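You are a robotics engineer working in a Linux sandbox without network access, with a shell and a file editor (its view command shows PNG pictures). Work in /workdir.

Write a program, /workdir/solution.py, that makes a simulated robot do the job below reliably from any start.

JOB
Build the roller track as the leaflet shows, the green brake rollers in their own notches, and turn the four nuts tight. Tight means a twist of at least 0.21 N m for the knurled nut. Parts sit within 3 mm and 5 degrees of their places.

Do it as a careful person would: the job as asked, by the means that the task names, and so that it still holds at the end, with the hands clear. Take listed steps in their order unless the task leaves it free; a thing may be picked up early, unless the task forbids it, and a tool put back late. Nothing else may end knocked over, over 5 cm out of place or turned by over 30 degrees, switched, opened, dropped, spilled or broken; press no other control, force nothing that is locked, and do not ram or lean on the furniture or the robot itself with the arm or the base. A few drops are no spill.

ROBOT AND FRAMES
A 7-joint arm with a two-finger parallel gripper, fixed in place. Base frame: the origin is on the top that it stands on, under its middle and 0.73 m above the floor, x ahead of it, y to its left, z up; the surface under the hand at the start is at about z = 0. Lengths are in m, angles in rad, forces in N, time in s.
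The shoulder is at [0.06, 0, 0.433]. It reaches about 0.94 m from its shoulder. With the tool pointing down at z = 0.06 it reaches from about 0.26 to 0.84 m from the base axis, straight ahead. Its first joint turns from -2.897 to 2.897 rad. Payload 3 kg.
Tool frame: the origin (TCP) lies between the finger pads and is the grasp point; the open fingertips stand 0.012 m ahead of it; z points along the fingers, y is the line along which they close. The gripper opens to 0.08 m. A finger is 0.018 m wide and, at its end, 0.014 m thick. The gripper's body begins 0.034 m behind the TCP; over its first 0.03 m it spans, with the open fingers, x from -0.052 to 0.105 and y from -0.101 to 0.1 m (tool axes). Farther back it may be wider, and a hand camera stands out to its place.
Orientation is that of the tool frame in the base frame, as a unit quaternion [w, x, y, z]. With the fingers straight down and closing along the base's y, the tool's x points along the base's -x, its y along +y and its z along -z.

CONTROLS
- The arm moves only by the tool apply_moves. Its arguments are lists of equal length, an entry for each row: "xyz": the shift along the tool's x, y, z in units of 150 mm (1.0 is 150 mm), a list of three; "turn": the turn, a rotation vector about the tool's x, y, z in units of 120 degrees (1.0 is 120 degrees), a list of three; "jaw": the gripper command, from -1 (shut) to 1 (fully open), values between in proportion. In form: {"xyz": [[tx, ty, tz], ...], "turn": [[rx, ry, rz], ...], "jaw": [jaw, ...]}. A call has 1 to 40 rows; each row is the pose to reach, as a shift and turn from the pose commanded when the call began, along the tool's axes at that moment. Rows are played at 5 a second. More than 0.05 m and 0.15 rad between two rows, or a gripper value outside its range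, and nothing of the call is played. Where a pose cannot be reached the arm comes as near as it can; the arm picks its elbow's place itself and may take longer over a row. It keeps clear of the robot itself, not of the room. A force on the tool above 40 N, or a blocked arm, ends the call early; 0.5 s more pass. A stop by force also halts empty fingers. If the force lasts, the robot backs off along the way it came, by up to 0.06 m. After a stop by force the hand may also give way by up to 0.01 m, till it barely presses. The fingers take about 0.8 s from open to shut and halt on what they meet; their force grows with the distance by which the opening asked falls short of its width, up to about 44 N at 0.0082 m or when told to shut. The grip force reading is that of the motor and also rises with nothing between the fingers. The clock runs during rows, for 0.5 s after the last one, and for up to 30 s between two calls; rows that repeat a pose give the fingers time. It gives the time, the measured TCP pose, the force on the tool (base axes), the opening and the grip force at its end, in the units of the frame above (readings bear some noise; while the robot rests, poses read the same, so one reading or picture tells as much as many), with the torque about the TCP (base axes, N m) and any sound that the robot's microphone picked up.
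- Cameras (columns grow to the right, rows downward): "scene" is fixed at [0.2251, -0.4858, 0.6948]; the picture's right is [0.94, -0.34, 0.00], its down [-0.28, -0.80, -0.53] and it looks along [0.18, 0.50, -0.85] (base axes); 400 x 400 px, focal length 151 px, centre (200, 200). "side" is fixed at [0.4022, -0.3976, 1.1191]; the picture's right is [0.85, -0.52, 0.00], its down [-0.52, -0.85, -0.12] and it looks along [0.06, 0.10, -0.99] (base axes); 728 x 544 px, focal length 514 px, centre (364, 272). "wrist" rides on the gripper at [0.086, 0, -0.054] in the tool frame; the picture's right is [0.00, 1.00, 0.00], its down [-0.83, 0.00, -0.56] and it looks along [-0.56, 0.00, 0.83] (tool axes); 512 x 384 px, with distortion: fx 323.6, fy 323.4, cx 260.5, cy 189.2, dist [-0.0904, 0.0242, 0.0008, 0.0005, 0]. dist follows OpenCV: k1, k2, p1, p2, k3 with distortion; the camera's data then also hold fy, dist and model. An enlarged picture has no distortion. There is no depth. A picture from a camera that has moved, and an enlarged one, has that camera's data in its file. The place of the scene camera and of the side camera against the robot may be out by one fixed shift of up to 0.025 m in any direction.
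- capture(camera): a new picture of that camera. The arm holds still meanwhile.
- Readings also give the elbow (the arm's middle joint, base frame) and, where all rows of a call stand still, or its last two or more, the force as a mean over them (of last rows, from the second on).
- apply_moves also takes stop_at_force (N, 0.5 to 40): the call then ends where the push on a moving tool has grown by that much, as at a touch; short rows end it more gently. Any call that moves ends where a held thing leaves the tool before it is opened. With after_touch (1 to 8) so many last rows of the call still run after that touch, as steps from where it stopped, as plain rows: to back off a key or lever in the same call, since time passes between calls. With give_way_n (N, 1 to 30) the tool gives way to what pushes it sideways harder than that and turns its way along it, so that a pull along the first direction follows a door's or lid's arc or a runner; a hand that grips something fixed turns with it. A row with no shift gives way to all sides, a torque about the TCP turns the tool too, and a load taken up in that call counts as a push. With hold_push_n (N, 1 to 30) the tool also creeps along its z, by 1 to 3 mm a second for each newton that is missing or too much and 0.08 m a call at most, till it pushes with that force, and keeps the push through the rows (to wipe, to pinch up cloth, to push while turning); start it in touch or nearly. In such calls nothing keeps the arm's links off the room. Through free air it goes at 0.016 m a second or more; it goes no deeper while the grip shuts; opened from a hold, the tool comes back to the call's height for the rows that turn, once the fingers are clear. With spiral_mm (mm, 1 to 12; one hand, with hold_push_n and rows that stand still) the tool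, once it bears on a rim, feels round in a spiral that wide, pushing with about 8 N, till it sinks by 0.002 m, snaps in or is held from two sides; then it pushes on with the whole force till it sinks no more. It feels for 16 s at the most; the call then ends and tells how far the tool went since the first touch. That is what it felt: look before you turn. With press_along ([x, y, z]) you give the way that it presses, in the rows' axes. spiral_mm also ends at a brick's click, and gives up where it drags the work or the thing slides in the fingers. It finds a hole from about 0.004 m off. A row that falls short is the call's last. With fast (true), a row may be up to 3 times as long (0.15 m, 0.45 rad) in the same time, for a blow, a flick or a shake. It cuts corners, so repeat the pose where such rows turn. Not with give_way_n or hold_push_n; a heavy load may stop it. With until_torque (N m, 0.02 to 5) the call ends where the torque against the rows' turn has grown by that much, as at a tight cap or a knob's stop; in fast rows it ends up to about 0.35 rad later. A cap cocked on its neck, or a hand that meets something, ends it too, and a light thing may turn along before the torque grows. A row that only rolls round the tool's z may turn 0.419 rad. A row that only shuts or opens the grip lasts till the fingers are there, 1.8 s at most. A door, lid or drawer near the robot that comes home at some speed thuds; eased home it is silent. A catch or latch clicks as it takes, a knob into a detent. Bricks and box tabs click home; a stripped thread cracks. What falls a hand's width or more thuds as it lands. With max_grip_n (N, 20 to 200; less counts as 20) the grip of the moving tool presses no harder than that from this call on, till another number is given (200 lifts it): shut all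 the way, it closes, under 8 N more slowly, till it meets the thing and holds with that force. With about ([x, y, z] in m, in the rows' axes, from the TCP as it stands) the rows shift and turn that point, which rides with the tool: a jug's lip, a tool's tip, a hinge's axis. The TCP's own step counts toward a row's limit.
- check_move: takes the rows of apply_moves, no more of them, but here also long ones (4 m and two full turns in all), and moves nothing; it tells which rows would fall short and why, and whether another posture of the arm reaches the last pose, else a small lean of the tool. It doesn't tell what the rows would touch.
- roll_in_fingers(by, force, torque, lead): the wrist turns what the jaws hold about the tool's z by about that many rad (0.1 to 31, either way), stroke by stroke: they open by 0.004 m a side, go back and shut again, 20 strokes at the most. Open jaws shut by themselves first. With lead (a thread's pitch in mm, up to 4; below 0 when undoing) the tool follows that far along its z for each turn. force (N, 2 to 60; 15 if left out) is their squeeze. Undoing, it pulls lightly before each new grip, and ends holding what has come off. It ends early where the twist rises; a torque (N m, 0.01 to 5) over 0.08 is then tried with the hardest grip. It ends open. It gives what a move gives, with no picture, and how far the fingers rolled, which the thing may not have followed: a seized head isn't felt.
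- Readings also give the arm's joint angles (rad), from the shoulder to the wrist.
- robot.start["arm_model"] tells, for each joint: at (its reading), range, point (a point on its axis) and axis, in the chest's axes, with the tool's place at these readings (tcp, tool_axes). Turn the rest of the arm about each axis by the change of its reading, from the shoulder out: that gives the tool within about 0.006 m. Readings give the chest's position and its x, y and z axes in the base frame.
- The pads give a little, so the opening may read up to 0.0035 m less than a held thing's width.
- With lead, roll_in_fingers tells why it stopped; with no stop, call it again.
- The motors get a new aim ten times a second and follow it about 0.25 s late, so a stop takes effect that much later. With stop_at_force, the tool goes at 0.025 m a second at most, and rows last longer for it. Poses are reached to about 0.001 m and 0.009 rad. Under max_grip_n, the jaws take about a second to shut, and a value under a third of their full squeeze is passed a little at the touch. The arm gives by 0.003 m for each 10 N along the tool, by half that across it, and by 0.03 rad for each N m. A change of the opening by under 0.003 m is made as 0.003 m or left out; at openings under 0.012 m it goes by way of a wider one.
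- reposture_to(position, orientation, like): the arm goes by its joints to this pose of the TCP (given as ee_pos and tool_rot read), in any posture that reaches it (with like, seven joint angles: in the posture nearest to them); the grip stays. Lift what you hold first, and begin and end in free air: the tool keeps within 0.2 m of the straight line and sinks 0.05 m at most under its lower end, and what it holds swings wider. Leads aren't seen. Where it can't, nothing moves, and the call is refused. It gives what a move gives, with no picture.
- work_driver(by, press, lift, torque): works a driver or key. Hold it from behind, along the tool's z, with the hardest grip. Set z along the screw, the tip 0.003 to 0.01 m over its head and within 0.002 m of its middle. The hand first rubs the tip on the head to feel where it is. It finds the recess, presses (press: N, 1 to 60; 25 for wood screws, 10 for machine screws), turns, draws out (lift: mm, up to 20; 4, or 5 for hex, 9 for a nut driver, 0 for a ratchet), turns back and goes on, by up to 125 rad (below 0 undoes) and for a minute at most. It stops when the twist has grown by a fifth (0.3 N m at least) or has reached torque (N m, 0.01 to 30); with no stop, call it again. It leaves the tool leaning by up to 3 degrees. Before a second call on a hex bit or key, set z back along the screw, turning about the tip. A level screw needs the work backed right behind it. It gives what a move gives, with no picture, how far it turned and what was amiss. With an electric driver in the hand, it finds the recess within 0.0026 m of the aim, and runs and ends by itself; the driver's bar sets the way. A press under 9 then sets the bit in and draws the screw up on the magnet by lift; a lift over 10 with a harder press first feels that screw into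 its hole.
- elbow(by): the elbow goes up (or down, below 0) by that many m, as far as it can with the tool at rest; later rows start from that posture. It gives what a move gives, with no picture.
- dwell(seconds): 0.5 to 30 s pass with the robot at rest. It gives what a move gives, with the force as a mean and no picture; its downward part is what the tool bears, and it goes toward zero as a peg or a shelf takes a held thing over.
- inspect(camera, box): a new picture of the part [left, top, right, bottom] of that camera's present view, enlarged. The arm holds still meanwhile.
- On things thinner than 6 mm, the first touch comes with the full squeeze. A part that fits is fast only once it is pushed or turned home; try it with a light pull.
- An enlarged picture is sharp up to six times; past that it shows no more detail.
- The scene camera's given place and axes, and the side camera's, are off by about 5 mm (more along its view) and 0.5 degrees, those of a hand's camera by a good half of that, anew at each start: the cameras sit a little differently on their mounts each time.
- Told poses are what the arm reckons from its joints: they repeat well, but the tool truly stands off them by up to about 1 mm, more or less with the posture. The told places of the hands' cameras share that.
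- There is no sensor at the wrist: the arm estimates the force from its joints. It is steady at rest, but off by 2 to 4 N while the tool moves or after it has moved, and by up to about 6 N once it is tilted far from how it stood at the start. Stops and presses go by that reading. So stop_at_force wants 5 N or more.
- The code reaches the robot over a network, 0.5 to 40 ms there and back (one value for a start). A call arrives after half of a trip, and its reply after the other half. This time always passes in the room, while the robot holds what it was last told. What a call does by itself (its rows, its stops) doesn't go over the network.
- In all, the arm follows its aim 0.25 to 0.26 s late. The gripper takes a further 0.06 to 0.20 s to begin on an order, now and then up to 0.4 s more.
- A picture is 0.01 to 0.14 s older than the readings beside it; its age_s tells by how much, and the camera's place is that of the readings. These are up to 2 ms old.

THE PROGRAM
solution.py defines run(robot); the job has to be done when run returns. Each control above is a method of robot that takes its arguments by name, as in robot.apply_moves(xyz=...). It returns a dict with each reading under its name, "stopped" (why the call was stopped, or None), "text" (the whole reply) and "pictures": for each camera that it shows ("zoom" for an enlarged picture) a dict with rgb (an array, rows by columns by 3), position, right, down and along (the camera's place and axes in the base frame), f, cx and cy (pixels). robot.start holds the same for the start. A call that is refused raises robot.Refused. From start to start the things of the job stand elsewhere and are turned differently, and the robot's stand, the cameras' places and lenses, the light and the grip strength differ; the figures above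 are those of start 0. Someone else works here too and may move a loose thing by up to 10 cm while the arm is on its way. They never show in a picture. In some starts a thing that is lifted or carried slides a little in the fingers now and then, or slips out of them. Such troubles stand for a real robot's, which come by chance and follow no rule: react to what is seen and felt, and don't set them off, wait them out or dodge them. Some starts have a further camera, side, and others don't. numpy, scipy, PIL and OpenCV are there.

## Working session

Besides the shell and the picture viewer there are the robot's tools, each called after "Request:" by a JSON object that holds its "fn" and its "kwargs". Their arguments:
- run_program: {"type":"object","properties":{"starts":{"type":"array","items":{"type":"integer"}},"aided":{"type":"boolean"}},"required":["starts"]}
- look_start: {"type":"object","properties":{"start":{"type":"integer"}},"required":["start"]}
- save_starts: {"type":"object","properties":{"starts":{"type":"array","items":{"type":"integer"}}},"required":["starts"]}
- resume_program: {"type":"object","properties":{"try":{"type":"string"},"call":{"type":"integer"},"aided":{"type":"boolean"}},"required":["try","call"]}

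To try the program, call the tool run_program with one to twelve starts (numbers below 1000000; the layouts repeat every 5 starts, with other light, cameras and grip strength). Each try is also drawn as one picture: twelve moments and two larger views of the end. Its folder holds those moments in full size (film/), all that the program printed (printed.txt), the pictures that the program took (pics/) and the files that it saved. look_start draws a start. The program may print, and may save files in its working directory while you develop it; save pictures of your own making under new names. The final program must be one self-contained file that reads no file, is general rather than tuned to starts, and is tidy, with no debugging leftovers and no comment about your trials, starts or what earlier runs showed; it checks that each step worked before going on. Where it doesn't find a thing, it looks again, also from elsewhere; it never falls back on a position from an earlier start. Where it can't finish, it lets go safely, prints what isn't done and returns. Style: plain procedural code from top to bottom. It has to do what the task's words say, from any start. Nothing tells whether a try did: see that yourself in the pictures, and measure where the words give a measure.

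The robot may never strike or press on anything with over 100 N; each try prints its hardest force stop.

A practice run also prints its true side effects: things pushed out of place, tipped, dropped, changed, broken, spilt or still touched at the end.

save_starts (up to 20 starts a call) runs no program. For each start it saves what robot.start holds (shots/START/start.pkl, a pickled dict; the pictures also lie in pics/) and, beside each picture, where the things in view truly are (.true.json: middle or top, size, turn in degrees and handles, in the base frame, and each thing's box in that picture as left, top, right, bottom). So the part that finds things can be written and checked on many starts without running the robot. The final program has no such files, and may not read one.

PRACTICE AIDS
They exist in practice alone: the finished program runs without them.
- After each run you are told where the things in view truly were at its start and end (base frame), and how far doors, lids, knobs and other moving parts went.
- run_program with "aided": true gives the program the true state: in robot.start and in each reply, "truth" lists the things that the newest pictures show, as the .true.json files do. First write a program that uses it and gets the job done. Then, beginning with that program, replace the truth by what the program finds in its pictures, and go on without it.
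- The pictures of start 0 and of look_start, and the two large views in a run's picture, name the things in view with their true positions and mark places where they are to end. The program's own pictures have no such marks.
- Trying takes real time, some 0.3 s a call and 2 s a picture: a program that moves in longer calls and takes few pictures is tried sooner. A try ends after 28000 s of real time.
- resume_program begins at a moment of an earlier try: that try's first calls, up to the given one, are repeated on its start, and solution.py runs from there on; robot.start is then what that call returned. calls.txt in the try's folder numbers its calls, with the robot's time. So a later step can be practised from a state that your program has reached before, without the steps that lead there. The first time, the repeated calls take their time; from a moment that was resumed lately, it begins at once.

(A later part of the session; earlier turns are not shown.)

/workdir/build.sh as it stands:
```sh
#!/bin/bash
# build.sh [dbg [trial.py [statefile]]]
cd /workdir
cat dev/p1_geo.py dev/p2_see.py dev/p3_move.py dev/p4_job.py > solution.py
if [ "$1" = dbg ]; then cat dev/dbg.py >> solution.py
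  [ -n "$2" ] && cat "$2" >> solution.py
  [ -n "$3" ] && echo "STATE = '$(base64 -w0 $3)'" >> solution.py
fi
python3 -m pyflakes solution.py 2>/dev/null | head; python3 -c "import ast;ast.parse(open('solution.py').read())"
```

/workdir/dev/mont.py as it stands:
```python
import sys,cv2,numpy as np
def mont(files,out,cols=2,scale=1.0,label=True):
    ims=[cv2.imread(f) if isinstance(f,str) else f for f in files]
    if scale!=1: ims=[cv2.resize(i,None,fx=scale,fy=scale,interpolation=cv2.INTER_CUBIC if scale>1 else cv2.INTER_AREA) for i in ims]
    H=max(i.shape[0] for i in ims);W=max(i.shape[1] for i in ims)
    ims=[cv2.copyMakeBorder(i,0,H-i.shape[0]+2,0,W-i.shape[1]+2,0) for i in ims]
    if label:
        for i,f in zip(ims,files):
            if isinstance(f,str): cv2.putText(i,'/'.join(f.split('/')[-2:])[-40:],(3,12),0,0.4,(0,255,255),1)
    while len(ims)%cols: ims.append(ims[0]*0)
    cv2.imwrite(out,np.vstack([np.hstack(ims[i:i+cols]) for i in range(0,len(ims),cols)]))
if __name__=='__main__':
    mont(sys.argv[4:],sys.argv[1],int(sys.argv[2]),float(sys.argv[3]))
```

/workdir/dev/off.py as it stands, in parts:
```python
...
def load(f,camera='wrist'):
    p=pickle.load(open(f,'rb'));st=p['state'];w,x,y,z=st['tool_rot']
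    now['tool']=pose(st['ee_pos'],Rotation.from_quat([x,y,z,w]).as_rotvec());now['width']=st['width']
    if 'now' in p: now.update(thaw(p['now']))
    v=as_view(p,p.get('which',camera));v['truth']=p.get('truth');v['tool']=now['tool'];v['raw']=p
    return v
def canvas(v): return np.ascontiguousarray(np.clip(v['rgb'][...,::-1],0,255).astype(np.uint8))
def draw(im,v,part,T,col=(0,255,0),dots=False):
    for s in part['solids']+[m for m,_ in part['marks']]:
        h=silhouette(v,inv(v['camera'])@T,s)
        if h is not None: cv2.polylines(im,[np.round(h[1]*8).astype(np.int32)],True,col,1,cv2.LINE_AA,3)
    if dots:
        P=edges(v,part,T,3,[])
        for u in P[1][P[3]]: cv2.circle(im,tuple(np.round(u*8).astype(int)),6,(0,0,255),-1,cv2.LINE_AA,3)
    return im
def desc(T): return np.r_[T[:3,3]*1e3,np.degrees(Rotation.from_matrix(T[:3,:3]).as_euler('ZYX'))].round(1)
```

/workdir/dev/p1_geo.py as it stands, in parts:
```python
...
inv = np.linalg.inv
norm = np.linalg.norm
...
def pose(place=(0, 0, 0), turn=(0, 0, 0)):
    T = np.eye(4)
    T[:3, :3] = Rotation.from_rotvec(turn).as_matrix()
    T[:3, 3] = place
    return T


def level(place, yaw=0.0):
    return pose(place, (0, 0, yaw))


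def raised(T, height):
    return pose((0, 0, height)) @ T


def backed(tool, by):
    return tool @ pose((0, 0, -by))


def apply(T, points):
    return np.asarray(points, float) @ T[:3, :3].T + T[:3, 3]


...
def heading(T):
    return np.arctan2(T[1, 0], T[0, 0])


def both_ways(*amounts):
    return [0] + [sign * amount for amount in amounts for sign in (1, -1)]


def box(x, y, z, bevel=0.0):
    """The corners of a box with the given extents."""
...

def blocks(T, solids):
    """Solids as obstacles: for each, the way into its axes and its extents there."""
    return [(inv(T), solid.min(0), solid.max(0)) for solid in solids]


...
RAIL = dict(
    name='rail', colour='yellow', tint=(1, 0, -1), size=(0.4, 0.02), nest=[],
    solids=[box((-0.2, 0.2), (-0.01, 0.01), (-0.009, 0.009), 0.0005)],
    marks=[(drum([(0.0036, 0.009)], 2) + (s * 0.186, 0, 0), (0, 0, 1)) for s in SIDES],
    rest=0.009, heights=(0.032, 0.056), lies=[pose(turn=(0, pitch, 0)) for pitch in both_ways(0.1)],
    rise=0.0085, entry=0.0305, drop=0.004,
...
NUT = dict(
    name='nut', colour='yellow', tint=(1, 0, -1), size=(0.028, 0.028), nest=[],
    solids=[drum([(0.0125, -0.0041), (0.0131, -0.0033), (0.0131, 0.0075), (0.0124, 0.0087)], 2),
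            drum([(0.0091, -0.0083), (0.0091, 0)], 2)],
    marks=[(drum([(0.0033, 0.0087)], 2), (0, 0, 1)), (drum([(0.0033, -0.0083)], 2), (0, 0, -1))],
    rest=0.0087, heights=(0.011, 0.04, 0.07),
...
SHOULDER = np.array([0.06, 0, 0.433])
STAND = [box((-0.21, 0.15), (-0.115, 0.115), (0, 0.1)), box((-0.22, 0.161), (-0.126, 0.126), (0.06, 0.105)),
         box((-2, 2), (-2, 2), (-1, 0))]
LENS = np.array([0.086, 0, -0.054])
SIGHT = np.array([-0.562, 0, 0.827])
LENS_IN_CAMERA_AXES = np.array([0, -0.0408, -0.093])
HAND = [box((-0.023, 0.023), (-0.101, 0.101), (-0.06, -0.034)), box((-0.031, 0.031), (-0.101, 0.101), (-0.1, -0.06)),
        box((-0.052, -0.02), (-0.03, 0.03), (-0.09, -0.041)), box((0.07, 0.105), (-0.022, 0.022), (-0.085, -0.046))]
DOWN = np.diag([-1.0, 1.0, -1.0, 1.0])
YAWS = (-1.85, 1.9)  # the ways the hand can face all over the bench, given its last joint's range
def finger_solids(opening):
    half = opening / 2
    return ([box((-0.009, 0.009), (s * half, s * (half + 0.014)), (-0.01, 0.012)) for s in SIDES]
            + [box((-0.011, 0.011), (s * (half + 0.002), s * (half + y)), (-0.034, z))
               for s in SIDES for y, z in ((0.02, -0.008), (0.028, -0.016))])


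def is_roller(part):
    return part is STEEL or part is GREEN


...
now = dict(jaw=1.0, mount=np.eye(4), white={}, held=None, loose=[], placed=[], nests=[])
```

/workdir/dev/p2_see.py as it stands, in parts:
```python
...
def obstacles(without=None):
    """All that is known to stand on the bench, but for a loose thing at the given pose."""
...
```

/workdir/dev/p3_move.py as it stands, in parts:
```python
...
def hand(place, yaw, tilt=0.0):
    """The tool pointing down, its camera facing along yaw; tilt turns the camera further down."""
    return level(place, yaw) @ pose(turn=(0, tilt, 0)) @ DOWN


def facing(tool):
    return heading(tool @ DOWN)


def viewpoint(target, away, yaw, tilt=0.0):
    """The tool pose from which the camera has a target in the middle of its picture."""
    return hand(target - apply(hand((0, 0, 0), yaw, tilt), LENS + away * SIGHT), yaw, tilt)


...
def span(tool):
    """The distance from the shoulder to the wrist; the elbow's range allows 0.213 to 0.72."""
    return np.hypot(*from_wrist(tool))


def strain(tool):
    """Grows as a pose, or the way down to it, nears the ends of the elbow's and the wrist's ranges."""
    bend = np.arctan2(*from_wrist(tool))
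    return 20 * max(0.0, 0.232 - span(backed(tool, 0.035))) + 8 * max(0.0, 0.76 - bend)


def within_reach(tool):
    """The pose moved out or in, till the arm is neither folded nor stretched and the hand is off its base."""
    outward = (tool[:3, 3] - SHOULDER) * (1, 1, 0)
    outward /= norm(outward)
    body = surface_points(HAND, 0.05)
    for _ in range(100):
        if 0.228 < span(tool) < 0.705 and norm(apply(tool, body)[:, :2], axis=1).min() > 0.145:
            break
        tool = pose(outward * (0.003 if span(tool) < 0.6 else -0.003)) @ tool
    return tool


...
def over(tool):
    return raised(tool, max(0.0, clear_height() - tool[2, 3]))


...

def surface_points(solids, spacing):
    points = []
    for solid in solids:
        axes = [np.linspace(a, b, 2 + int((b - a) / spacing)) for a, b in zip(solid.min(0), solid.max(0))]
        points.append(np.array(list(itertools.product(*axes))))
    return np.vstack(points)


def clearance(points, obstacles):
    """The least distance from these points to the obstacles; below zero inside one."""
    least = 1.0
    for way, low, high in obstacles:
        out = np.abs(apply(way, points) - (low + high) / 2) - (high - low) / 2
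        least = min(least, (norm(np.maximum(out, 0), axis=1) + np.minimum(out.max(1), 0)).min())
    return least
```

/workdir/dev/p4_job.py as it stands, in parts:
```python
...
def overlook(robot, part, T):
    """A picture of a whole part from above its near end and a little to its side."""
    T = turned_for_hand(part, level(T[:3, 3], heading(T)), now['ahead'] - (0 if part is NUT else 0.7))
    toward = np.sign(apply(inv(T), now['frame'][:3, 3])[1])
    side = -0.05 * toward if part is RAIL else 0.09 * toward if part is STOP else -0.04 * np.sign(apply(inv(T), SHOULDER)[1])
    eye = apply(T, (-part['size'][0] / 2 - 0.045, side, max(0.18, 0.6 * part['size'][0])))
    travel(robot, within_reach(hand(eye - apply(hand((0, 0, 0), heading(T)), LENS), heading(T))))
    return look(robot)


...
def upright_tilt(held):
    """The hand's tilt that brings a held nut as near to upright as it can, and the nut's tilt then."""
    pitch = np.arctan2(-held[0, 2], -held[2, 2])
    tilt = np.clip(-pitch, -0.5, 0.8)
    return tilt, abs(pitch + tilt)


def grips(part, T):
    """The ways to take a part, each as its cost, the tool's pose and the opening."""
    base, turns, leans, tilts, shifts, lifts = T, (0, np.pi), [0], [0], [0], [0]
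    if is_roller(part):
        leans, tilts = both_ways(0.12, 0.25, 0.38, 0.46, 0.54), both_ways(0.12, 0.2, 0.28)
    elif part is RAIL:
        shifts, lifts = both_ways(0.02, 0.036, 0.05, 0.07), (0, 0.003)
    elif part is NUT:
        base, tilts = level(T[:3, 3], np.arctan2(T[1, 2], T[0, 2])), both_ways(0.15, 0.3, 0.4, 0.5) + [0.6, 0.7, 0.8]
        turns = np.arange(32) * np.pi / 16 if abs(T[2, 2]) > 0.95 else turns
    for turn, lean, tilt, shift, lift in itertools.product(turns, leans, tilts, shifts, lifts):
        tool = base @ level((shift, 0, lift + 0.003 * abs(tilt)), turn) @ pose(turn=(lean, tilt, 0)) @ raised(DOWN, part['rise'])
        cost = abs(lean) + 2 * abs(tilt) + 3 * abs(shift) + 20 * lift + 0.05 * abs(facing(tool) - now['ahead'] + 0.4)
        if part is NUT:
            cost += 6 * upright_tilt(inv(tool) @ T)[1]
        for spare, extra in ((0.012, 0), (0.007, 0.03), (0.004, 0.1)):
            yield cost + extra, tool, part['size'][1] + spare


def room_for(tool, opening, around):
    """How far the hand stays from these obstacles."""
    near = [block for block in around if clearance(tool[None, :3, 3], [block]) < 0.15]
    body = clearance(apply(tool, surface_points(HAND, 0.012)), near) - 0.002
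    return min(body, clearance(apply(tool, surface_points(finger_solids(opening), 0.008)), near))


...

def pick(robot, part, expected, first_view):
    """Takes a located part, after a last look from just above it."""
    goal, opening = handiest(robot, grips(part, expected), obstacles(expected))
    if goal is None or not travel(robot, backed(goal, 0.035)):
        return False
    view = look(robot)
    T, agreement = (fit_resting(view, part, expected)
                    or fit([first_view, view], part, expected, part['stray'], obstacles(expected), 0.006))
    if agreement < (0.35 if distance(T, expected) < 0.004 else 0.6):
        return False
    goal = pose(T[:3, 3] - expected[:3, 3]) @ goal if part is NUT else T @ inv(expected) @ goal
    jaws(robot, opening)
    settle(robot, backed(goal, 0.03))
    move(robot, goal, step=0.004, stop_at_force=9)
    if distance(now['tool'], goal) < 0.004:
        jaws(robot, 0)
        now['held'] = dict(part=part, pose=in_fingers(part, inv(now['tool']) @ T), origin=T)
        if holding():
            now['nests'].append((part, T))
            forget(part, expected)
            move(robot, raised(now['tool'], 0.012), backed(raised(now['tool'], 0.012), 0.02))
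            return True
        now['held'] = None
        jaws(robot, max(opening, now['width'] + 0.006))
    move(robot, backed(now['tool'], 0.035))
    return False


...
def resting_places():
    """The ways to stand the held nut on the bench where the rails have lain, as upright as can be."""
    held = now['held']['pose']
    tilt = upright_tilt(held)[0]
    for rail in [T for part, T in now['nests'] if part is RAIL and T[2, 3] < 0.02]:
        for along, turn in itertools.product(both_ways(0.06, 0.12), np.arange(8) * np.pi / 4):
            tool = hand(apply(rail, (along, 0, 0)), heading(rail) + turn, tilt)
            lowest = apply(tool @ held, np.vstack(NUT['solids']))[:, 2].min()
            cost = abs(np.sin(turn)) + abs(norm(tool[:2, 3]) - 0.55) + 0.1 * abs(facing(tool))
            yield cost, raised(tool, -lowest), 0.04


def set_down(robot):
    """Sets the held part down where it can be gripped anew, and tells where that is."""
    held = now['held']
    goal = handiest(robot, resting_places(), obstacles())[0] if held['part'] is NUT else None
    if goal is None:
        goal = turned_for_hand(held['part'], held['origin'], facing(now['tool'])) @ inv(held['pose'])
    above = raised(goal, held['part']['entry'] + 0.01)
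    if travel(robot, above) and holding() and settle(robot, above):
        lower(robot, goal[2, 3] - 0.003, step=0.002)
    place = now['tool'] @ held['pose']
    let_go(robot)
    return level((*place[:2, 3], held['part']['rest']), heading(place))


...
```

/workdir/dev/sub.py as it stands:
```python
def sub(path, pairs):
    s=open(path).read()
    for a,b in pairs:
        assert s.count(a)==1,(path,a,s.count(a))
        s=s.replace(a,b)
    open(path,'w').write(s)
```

Request:
{"fn": "run_program", "kwargs": {"starts": [0]}}

```text
start 0: the program ran to its end; ended at 30 s after 141 calls; force stops 0; side effects: none; picture: runs/032_start0/film.png
truly, at the start (base frame, m): steel roller middle [0.213, -0.208, 0.026], turned 0.0 degrees; steel roller middle [0.783, -0.208, 0.026], turned 0.0 degrees; steel roller middle [0.121, -0.208, 0.026], turned 0.0 degrees; green brake roller middle [0.829, -0.208, 0.026], turned 0.0 degrees; steel roller middle [0.737, -0.208, 0.026], turned 0.0 degrees; steel roller middle [0.075, -0.208, 0.026], turned 0.0 degrees; green brake roller middle [0.875, -0.208, 0.026], turned 0.0 degrees; steel roller middle [0.167, -0.208, 0.026], turned 0.0 degrees; end stop middle [-0.045, -0.25, 0.038], turned 0.0 degrees; guide rail middle [0.331, -0.405, 0.009], turned 6.0 degrees; guide rail middle [0.637, -0.343, 0.009], turned -1.0 degrees; knurled nut middle [-0.02, -0.379, 0.009], turned -91.0 degrees; knurled nut middle [0.08, -0.354, 0.009], turned -57.0 degrees; knurled nut middle [0.024, -0.289, 0.009], turned -117.0 degrees; knurled nut middle [0.006, -0.226, 0.009], turned -89.0 degrees; track leaflet middle [0.439, 0.022, 0.133], turned -1.0 degrees
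truly, at the end (base frame, m): steel roller middle [0.213, -0.208, 0.026], turned 0.0 degrees; steel roller middle [0.783, -0.208, 0.026], turned 0.0 degrees; steel roller middle [0.121, -0.208, 0.026], turned 0.0 degrees; green brake roller middle [0.829, -0.208, 0.026], turned 0.0 degrees; steel roller middle [0.737, -0.208, 0.026], turned 0.0 degrees; steel roller middle [0.075, -0.208, 0.026], turned 0.0 degrees; green brake roller middle [0.875, -0.208, 0.026], turned 0.0 degrees; steel roller middle [0.167, -0.208, 0.026], turned 0.0 degrees; end stop middle [-0.045, -0.25, 0.038], turned 0.0 degrees; guide rail middle [0.331, -0.405, 0.009], turned 6.0 degrees; guide rail middle [0.637, -0.343, 0.009], turned -1.0 degrees; knurled nut middle [-0.02, -0.379, 0.009], turned -91.0 degrees; knurled nut middle [0.08, -0.354, 0.009], turned -57.0 degrees; knurled nut middle [0.024, -0.289, 0.009], turned -117.0 degrees; knurled nut middle [0.006, -0.226, 0.009], turned -89.0 degrees
clock 29.9 calls 141 views 8 real 81 j5 (1.246, 139)
```

```bash
cd /workdir/dev; cat > o15.py <<'E'
from off import *
R=pickle.load(open('/workdir/runs/032_start0/lim.pkl','rb'))
around=blocks(np.eye(4),STAND[:2])
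for x,z,yaw,tilt,y in R:
    print(x,yaw,tilt,y, None if y is None else round(room_for(hand((x,y,z),np.radians(yaw),tilt),.035,around)*1e3,1))
ims=[]
for k in (2,4,6,8):
    v=load(f'/workdir/runs/032_start0/v{k:03d}.pkl'); im=canvas(v)
    draw(im,v,dict(solids=HAND+finger_solids(now['width']),marks=[]),now['tool'],(0,255,0)); ims.append(im); print(desc(now['tool']),im.shape)
cv2.imwrite('/workdir/v/a.png',np.vstack([np.hstack(ims[:2]),np.hstack(ims[2:])]))
E
python3 o15.py
```

```text
-0.045 90 -0.3 -0.1675 1.9
-0.045 90 -0.4 -0.1613 1.4
-0.045 90 -0.6 -0.1475 -0.3
-0.045 101 -0.5 -0.1575 -1.7
-0.045 79 -0.5 -0.1575 -1.7
-0.045 68 -0.5 -0.1613 -4.3
-0.045 105 -0.6 -0.1513 -3.6
-0.045 -90 0.55 None None
-0.045 -90 0.7 None None
-0.045 -90 0.8 None None
-0.045 -90 0.9 None None
-0.045 -70 0.8 -0.1388 -7.2
-0.045 -105 0.8 None None
0.01 90 -0.3 -0.1675 1.9
0.01 90 -0.4 -0.1613 1.4
0.01 90 -0.6 -0.1475 -0.3
0.01 101 -0.5 -0.1563 -2.9
0.01 79 -0.5 -0.1563 -2.9
0.01 68 -0.5 -0.1613 -4.3
0.01 105 -0.6 -0.1513 -3.6
0.01 -90 0.55 None None
0.01 -90 0.7 None None
0.01 -90 0.8 None None
0.01 -90 0.9 None None
0.01 -70 0.8 -0.1388 -7.2
0.01 -105 0.8 None None
[ 549.6 -379.6  400.2  179.9   86.3 -179.9] (544, 728, 3)
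[ 550.3 -380.6  400.1   90.1    0.3   94.1] (544, 728, 3)
[ 549.7 -380.9  400.2  -90.1    0.4  -94. ] (544, 728, 3)
[ 549.8 -380.4  399.2  -63.9  -80.7 -116.5] (544, 728, 3)
```

View /workdir/v/a.png

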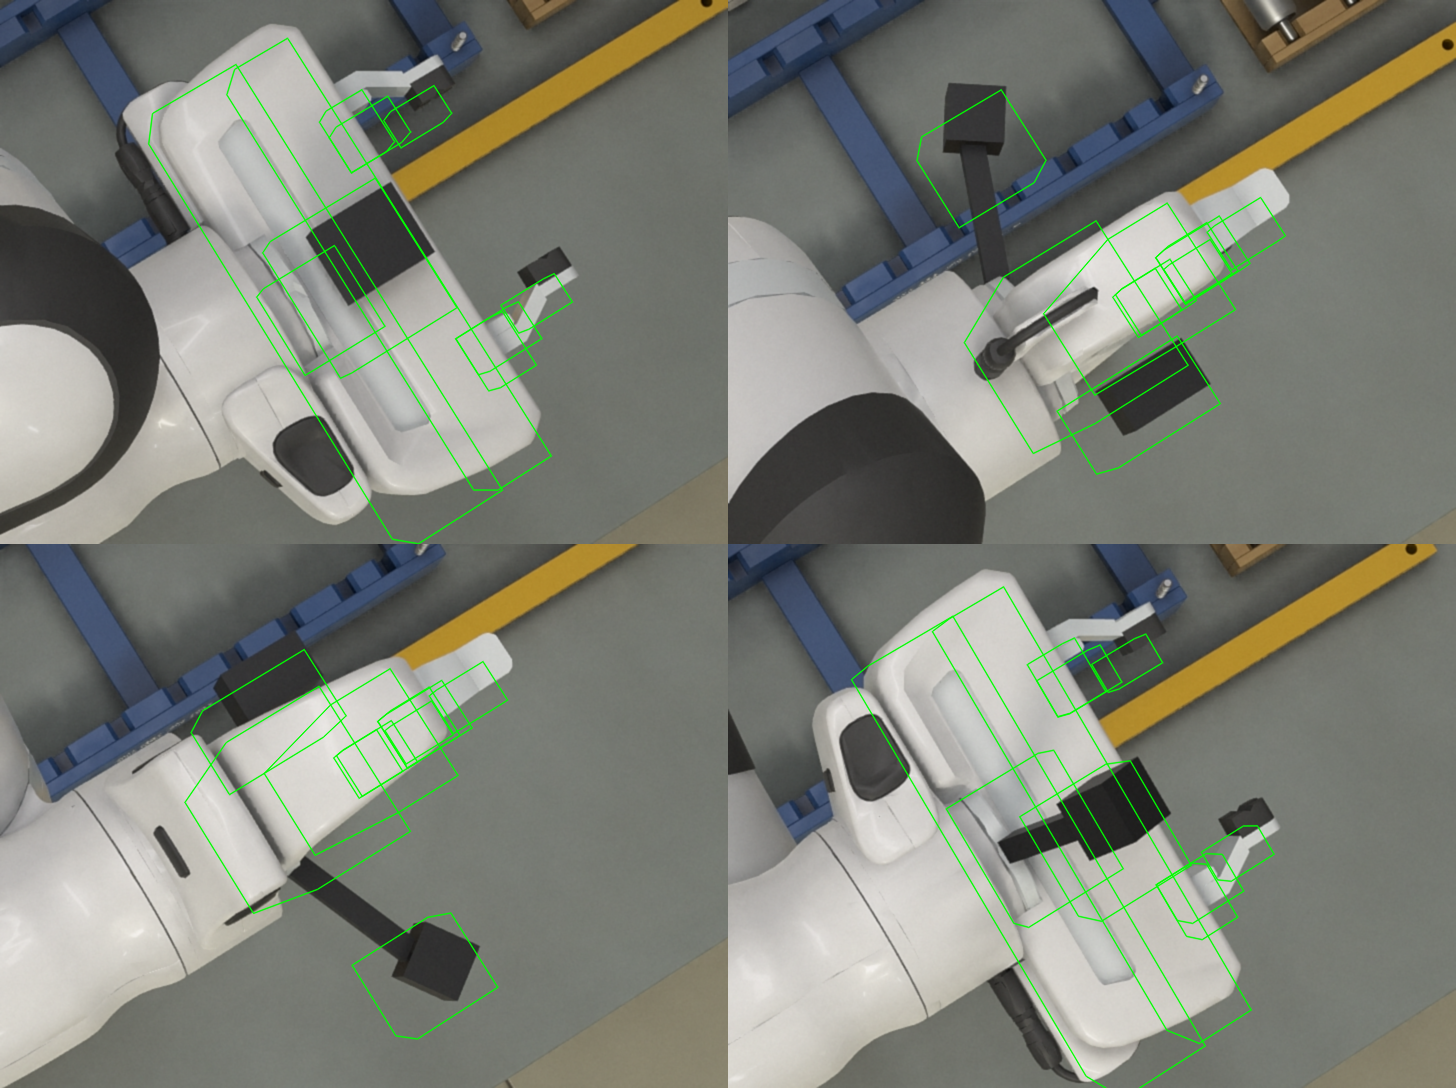

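```bash
cd /workdir/dev; python3 - <<'E'
from sub import sub
s=open('p3_move.py').read()
a=s.index("def surface_points(solids"); b=s.index("def clearance(points")
sp=s[a:b]; s=s[:a]+s[b:]
s=s.replace('''    body = surface_points(HAND, 0.05)
''','').replace("norm(apply(tool, body)[:, :2], axis=1).min() > 0.145","norm(apply(tool, HAND)[:, :2], axis=1).min() > 0.145")
open('p3_move.py','w').write(s)
sub('p1_geo.py',[
("def blocks(T, solids):",'''def dots(solids, spacing):
    """Points spread through these boxes."""
    points = []
    for solid in solids:
        axes = [np.linspace(a, b, 2 + int((b - a) / spacing)) for a, b in zip(solid.min(0), solid.max(0))]
        points.append(np.array(list(itertools.product(*axes))))
    return np.vstack(points)


def blocks(T, solids):'''),
("box((-0.22, 0.161), (-0.126, 0.126), (0.06, 0.105))","box((-0.22, 0.159), (-0.124, 0.124), (0.06, 0.105))"),
('''SIGHT = np.array([-0.562, 0, 0.827])
''','''CAMERA = pose(LENS, (0, -0.597, 0))
'''),
("LENS = np.array([0.086, 0, -0.054])\nCAMERA = pose(LENS, (0, -0.597, 0))\n","CAMERA = pose((0.086, 0, -0.054), (0, -0.597, 0))\n"),
('''HAND = [box((-0.023, 0.023), (-0.101, 0.101), (-0.06, -0.034)), box((-0.031, 0.031), (-0.101, 0.101), (-0.1, -0.06)),
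        box((-0.052, -0.02), (-0.03, 0.03), (-0.09, -0.041)), box((0.07, 0.105), (-0.022, 0.022), (-0.085, -0.046))]
''','''HAND = np.vstack([dots([box((-0.021, 0.021), (-0.101, 0.101), (-0.06, -0.034)),
                        box((-0.031, 0.031), (-0.101, 0.101), (-0.1, -0.06)),
                        box((-0.052, -0.02), (-0.017, 0.017), (-0.09, -0.041))], 0.012),
                  apply(CAMERA, dots([box((-0.0125, 0.0125), (-0.012, 0.012), (-0.025, 0))], 0.008))])
''')])
sub('p3_move.py',[("apply(hand((0, 0, 0), yaw, tilt), LENS + away * SIGHT)","apply(hand((0, 0, 0), yaw, tilt) @ CAMERA, (0, 0, away))")])
s=open('p4_job.py').read()
a=s.index("def grips(part, T):"); b=s.index("def pick(robot")
s=s[:a]+'''def nut_grips(T):
    """The ways to take a nut; steep ones reach in under the robot's stand, or turn a fallen nut over."""
    turns = np.radians(np.arange(0, 360, 5 if abs(T[2, 2]) > 0.95 else 180))
    for yaw, tilt in itertools.product(np.arctan2(T[1, 2], T[0, 2]) + turns, both_ways(0.15, 0.3, 0.4, 0.5, 0.6) + [0.7, 0.8]):
        for short in (0.004, 0.008, 0.0105) if abs(tilt) > 0.2 else [0]:
            place = apply(level(T[:3, 3], yaw), (short * np.sign(tilt), 0, NUT['rise'] + 0.004 * abs(tilt)))
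            tool = hand(place, yaw, tilt)
            yield 2 * abs(tilt) + 50 * short + 6 * max(0.3, upright_tilt(inv(tool) @ T)[1]), tool


def long_grips(part, T):
    """The ways to take any other part: a roller at a slant, a rail off its middle."""
    leans, tilts, shifts, lifts = [0], [0], [0], [0]
    if is_roller(part):
        leans, tilts = both_ways(0.12, 0.25, 0.38, 0.46, 0.54), both_ways(0.12, 0.2, 0.28)
    if part is RAIL:
        shifts, lifts = both_ways(0.02, 0.036, 0.05, 0.07), (0, 0.003)
    for turn, lean, tilt, shift, lift in itertools.product((0, np.pi), leans, tilts, shifts, lifts):
        tool = T @ level((shift, 0, lift), turn) @ pose(turn=(lean, 0, 0)) @ hand((0, 0, part['rise']), 0, tilt)
        yield abs(lean) + 2 * abs(tilt) + 3 * abs(shift) + 20 * lift, tool


def room_for(tool, opening, around):
    """How far the hand stays from these obstacles."""
    near = [block for block in around if clearance(tool[None, :3, 3], [block]) < 0.15]
    fingers = dots(finger_solids(opening), 0.008)
    return min(clearance(apply(tool, HAND), near) - 0.002, clearance(apply(tool, fingers), near))


def handiest(robot, options, width, around):
    """Of (cost, tool's pose) options, the best that has room and can be reached, and the opening for it."""
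    around = around + blocks(np.eye(4), STAND)
    ranked = []
    for cost, tool in options:
        if YAWS[0] < facing(tool) < YAWS[1]:
            cost += strain(tool) + 0.05 * abs(facing(tool) - now['ahead'] + 0.4)
            for spare, room in itertools.product((0.012, 0.007, 0.004), (0.002, 0, -0.003)):
                ranked.append((cost + 0.0006 / spare - 60 * room, tool, width + spare, room))
    refused = []
    for _, tool, opening, room in sorted(ranked, key=lambda option: option[0]):
        if len(refused) < 150 and not any(tool is other for other in refused) and room_for(tool, opening, around) > room:
            if reachable(robot, backed(tool, 0.035), tool):
                return tool, opening
            refused.append(tool)
    return None, None


'''+s[b:]
open('p4_job.py','w').write(s)
sub('p4_job.py',[
("    goal, opening = handiest(robot, grips(part, expected), obstacles(expected))\n","    options = nut_grips(expected) if part is NUT else long_grips(part, expected)\n    goal, opening = handiest(robot, options, part['size'][1], obstacles(expected))\n"),
("yield cost, raised(tool, -lowest), 0.04","yield cost, raised(tool, -lowest)"),
("handiest(robot, resting_places(), obstacles())[0]","handiest(robot, resting_places(), NUT['size'][1], obstacles())[0]"),
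("hand(eye - apply(hand((0, 0, 0), heading(T)), LENS), heading(T))","viewpoint(eye, 0, heading(T))")])
E
cat > o14.py <<'E'
from off import *
v=load('/workdir/runs/030_start28/v076.pkl'); now['loose']=[]
LIM=blocks(np.eye(4),[box((-0.22, 0.161), (-0.1265, 0.1265), (0.06, 0.105))])
N=[0]
def reachable(robot,a,b):
    N[0]+=1; return clearance(apply(b,HAND),LIM)>0.002 and span(a)>.2125
def best(x,y):
    T=level((x,y,.0087)); N[0]=0
    if clearance(np.array([[x,y,.01]]),obstacles())<.018: return None
    tool,op=handiest(None,nut_grips(T),.028,obstacles())
    return False if tool is None else (N[0],np.degrees(facing(tool)),np.arcsin(-(tool@DOWN)[2,0]),norm(tool[:2,3]-T[:2,3])*1e3)
xs=[-.09,-.065,-.045,-.025,-.01,.01,.024,.033]
print('     ',*[f'{x*1e3:15.0f}' for x in xs])
for y in (-.135,-.142,-.15,-.16,-.175,-.2,-.25):
    print(f'{y*1e3:5.0f}',*[(' '*14+'.' if b is None else ' '*11+'NONE' if b is False else f'{b[0]:3d}:{b[1]:3.0f}/{b[2]:4.1f}/{b[3]:2.0f}') for b in (best(x,y) for x in xs)],flush=True)
E
time python3 o14.py
```

```text
                  -90             -65             -45             -25             -10              10              24              33Traceback (most recent call last):
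  File "/workdir/dev/o14.py", line 15, in <module>
    print(f'{y*1e3:5.0f}',*[(' '*14+'.' if b is None else ' '*11+'NONE' if b is False else f'{b[0]:3d}:{b[1]:3.0f}/{b[2]:4.1f}/{b[3]:2.0f}') for b in (best(x,y) for x in xs)],flush=True)
                                                                                                                                                      ^^^^^^^^^^^^^^^^^^^^^^^
  File "/workdir/dev/o14.py", line 15, in <genexpr>
    print(f'{y*1e3:5.0f}',*[(' '*14+'.' if b is None else ' '*11+'NONE' if b is False else f'{b[0]:3d}:{b[1]:3.0f}/{b[2]:4.1f}/{b[3]:2.0f}') for b in (best(x,y) for x in xs)],flush=True)
                                                                                                                                                       ~~~~^^^^^
  File "/workdir/dev/o14.py", line 10, in best
    tool,op=handiest(None,nut_grips(T),.028,obstacles())
            ~~~~~~~~^^^^^^^^^^^^^^^^^^^^^^^^^^^^^^^^^^^^
  File "<string>", line 201, in handiest
  File "<string>", line 132, in reachable
AttributeError: 'NoneType' object has no attribute 'check_move'

real	0m8.977s
user	0m8.813s
sys	0m0.089s
```

```bash
cd /workdir/dev; sed -i 's/^def best(x,y):/import off; off.reachable=reachable\ndef best(x,y):/' o14.py; time python3 o14.py
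```

```text
                  -90             -65             -45             -25             -10              10              24              33
 -135   1:-85/ 0.6/ 4  16:-100/ 0.6/ 8            NONE  17:-80/ 0.6/ 8   1:-85/ 0.6/ 4   1:-85/ 0.6/ 4   8:-85/ 0.6/ 4   5:-100/ 0.6/11
 -142   1:-85/ 0.6/ 4  18:-100/ 0.6/ 4  23: 75/-0.6/11  13:-80/ 0.6/ 4   1:-80/ 0.6/ 4   1:-80/ 0.6/ 4  17:-95/ 0.6/ 4  10:-95/ 0.6/ 4
 -150   5: 90/-0.4/11   2: 80/-0.5/ 8  16: 75/-0.6/ 4   1:100/-0.5/ 8   4: 90/-0.4/11   5: 90/-0.4/11  13: 75/-0.6/ 4  17: 90/-0.4/11
 -160   2: 75/-0.4/ 4   2: 75/-0.4/ 4   2: 85/-0.3/ 8   2: 85/-0.3/ 8   1: 90/-0.4/ 4   1: 80/-0.4/ 4   4: 75/-0.4/ 4   2: 75/-0.4/ 4
 -175   2: 90/-0.1/ 0   2: 90/-0.1/ 0   2: 90/-0.1/ 0   4: 70/-0.3/ 4   1: 70/-0.3/ 4   1: 70/-0.3/ 4   1: 70/-0.3/ 4   1: 75/-0.3/ 4
 -200   2: 80/-0.1/ 0               .               .               .   2: 60/-0.1/ 0   1: 60/-0.1/ 0   1: 70/-0.1/ 0   1: 75/-0.1/ 0
 -250   1: 25/-0.0/ 0               .               .               .   1:  5/-0.2/ 0   1: 45/-0.1/ 0   1: 20/-0.1/ 0               .
real	3m6.240s
user	3m6.254s
sys	0m0.083s
```

```bash
cd /workdir; ./build.sh dbg
```

```text
(no output)
```

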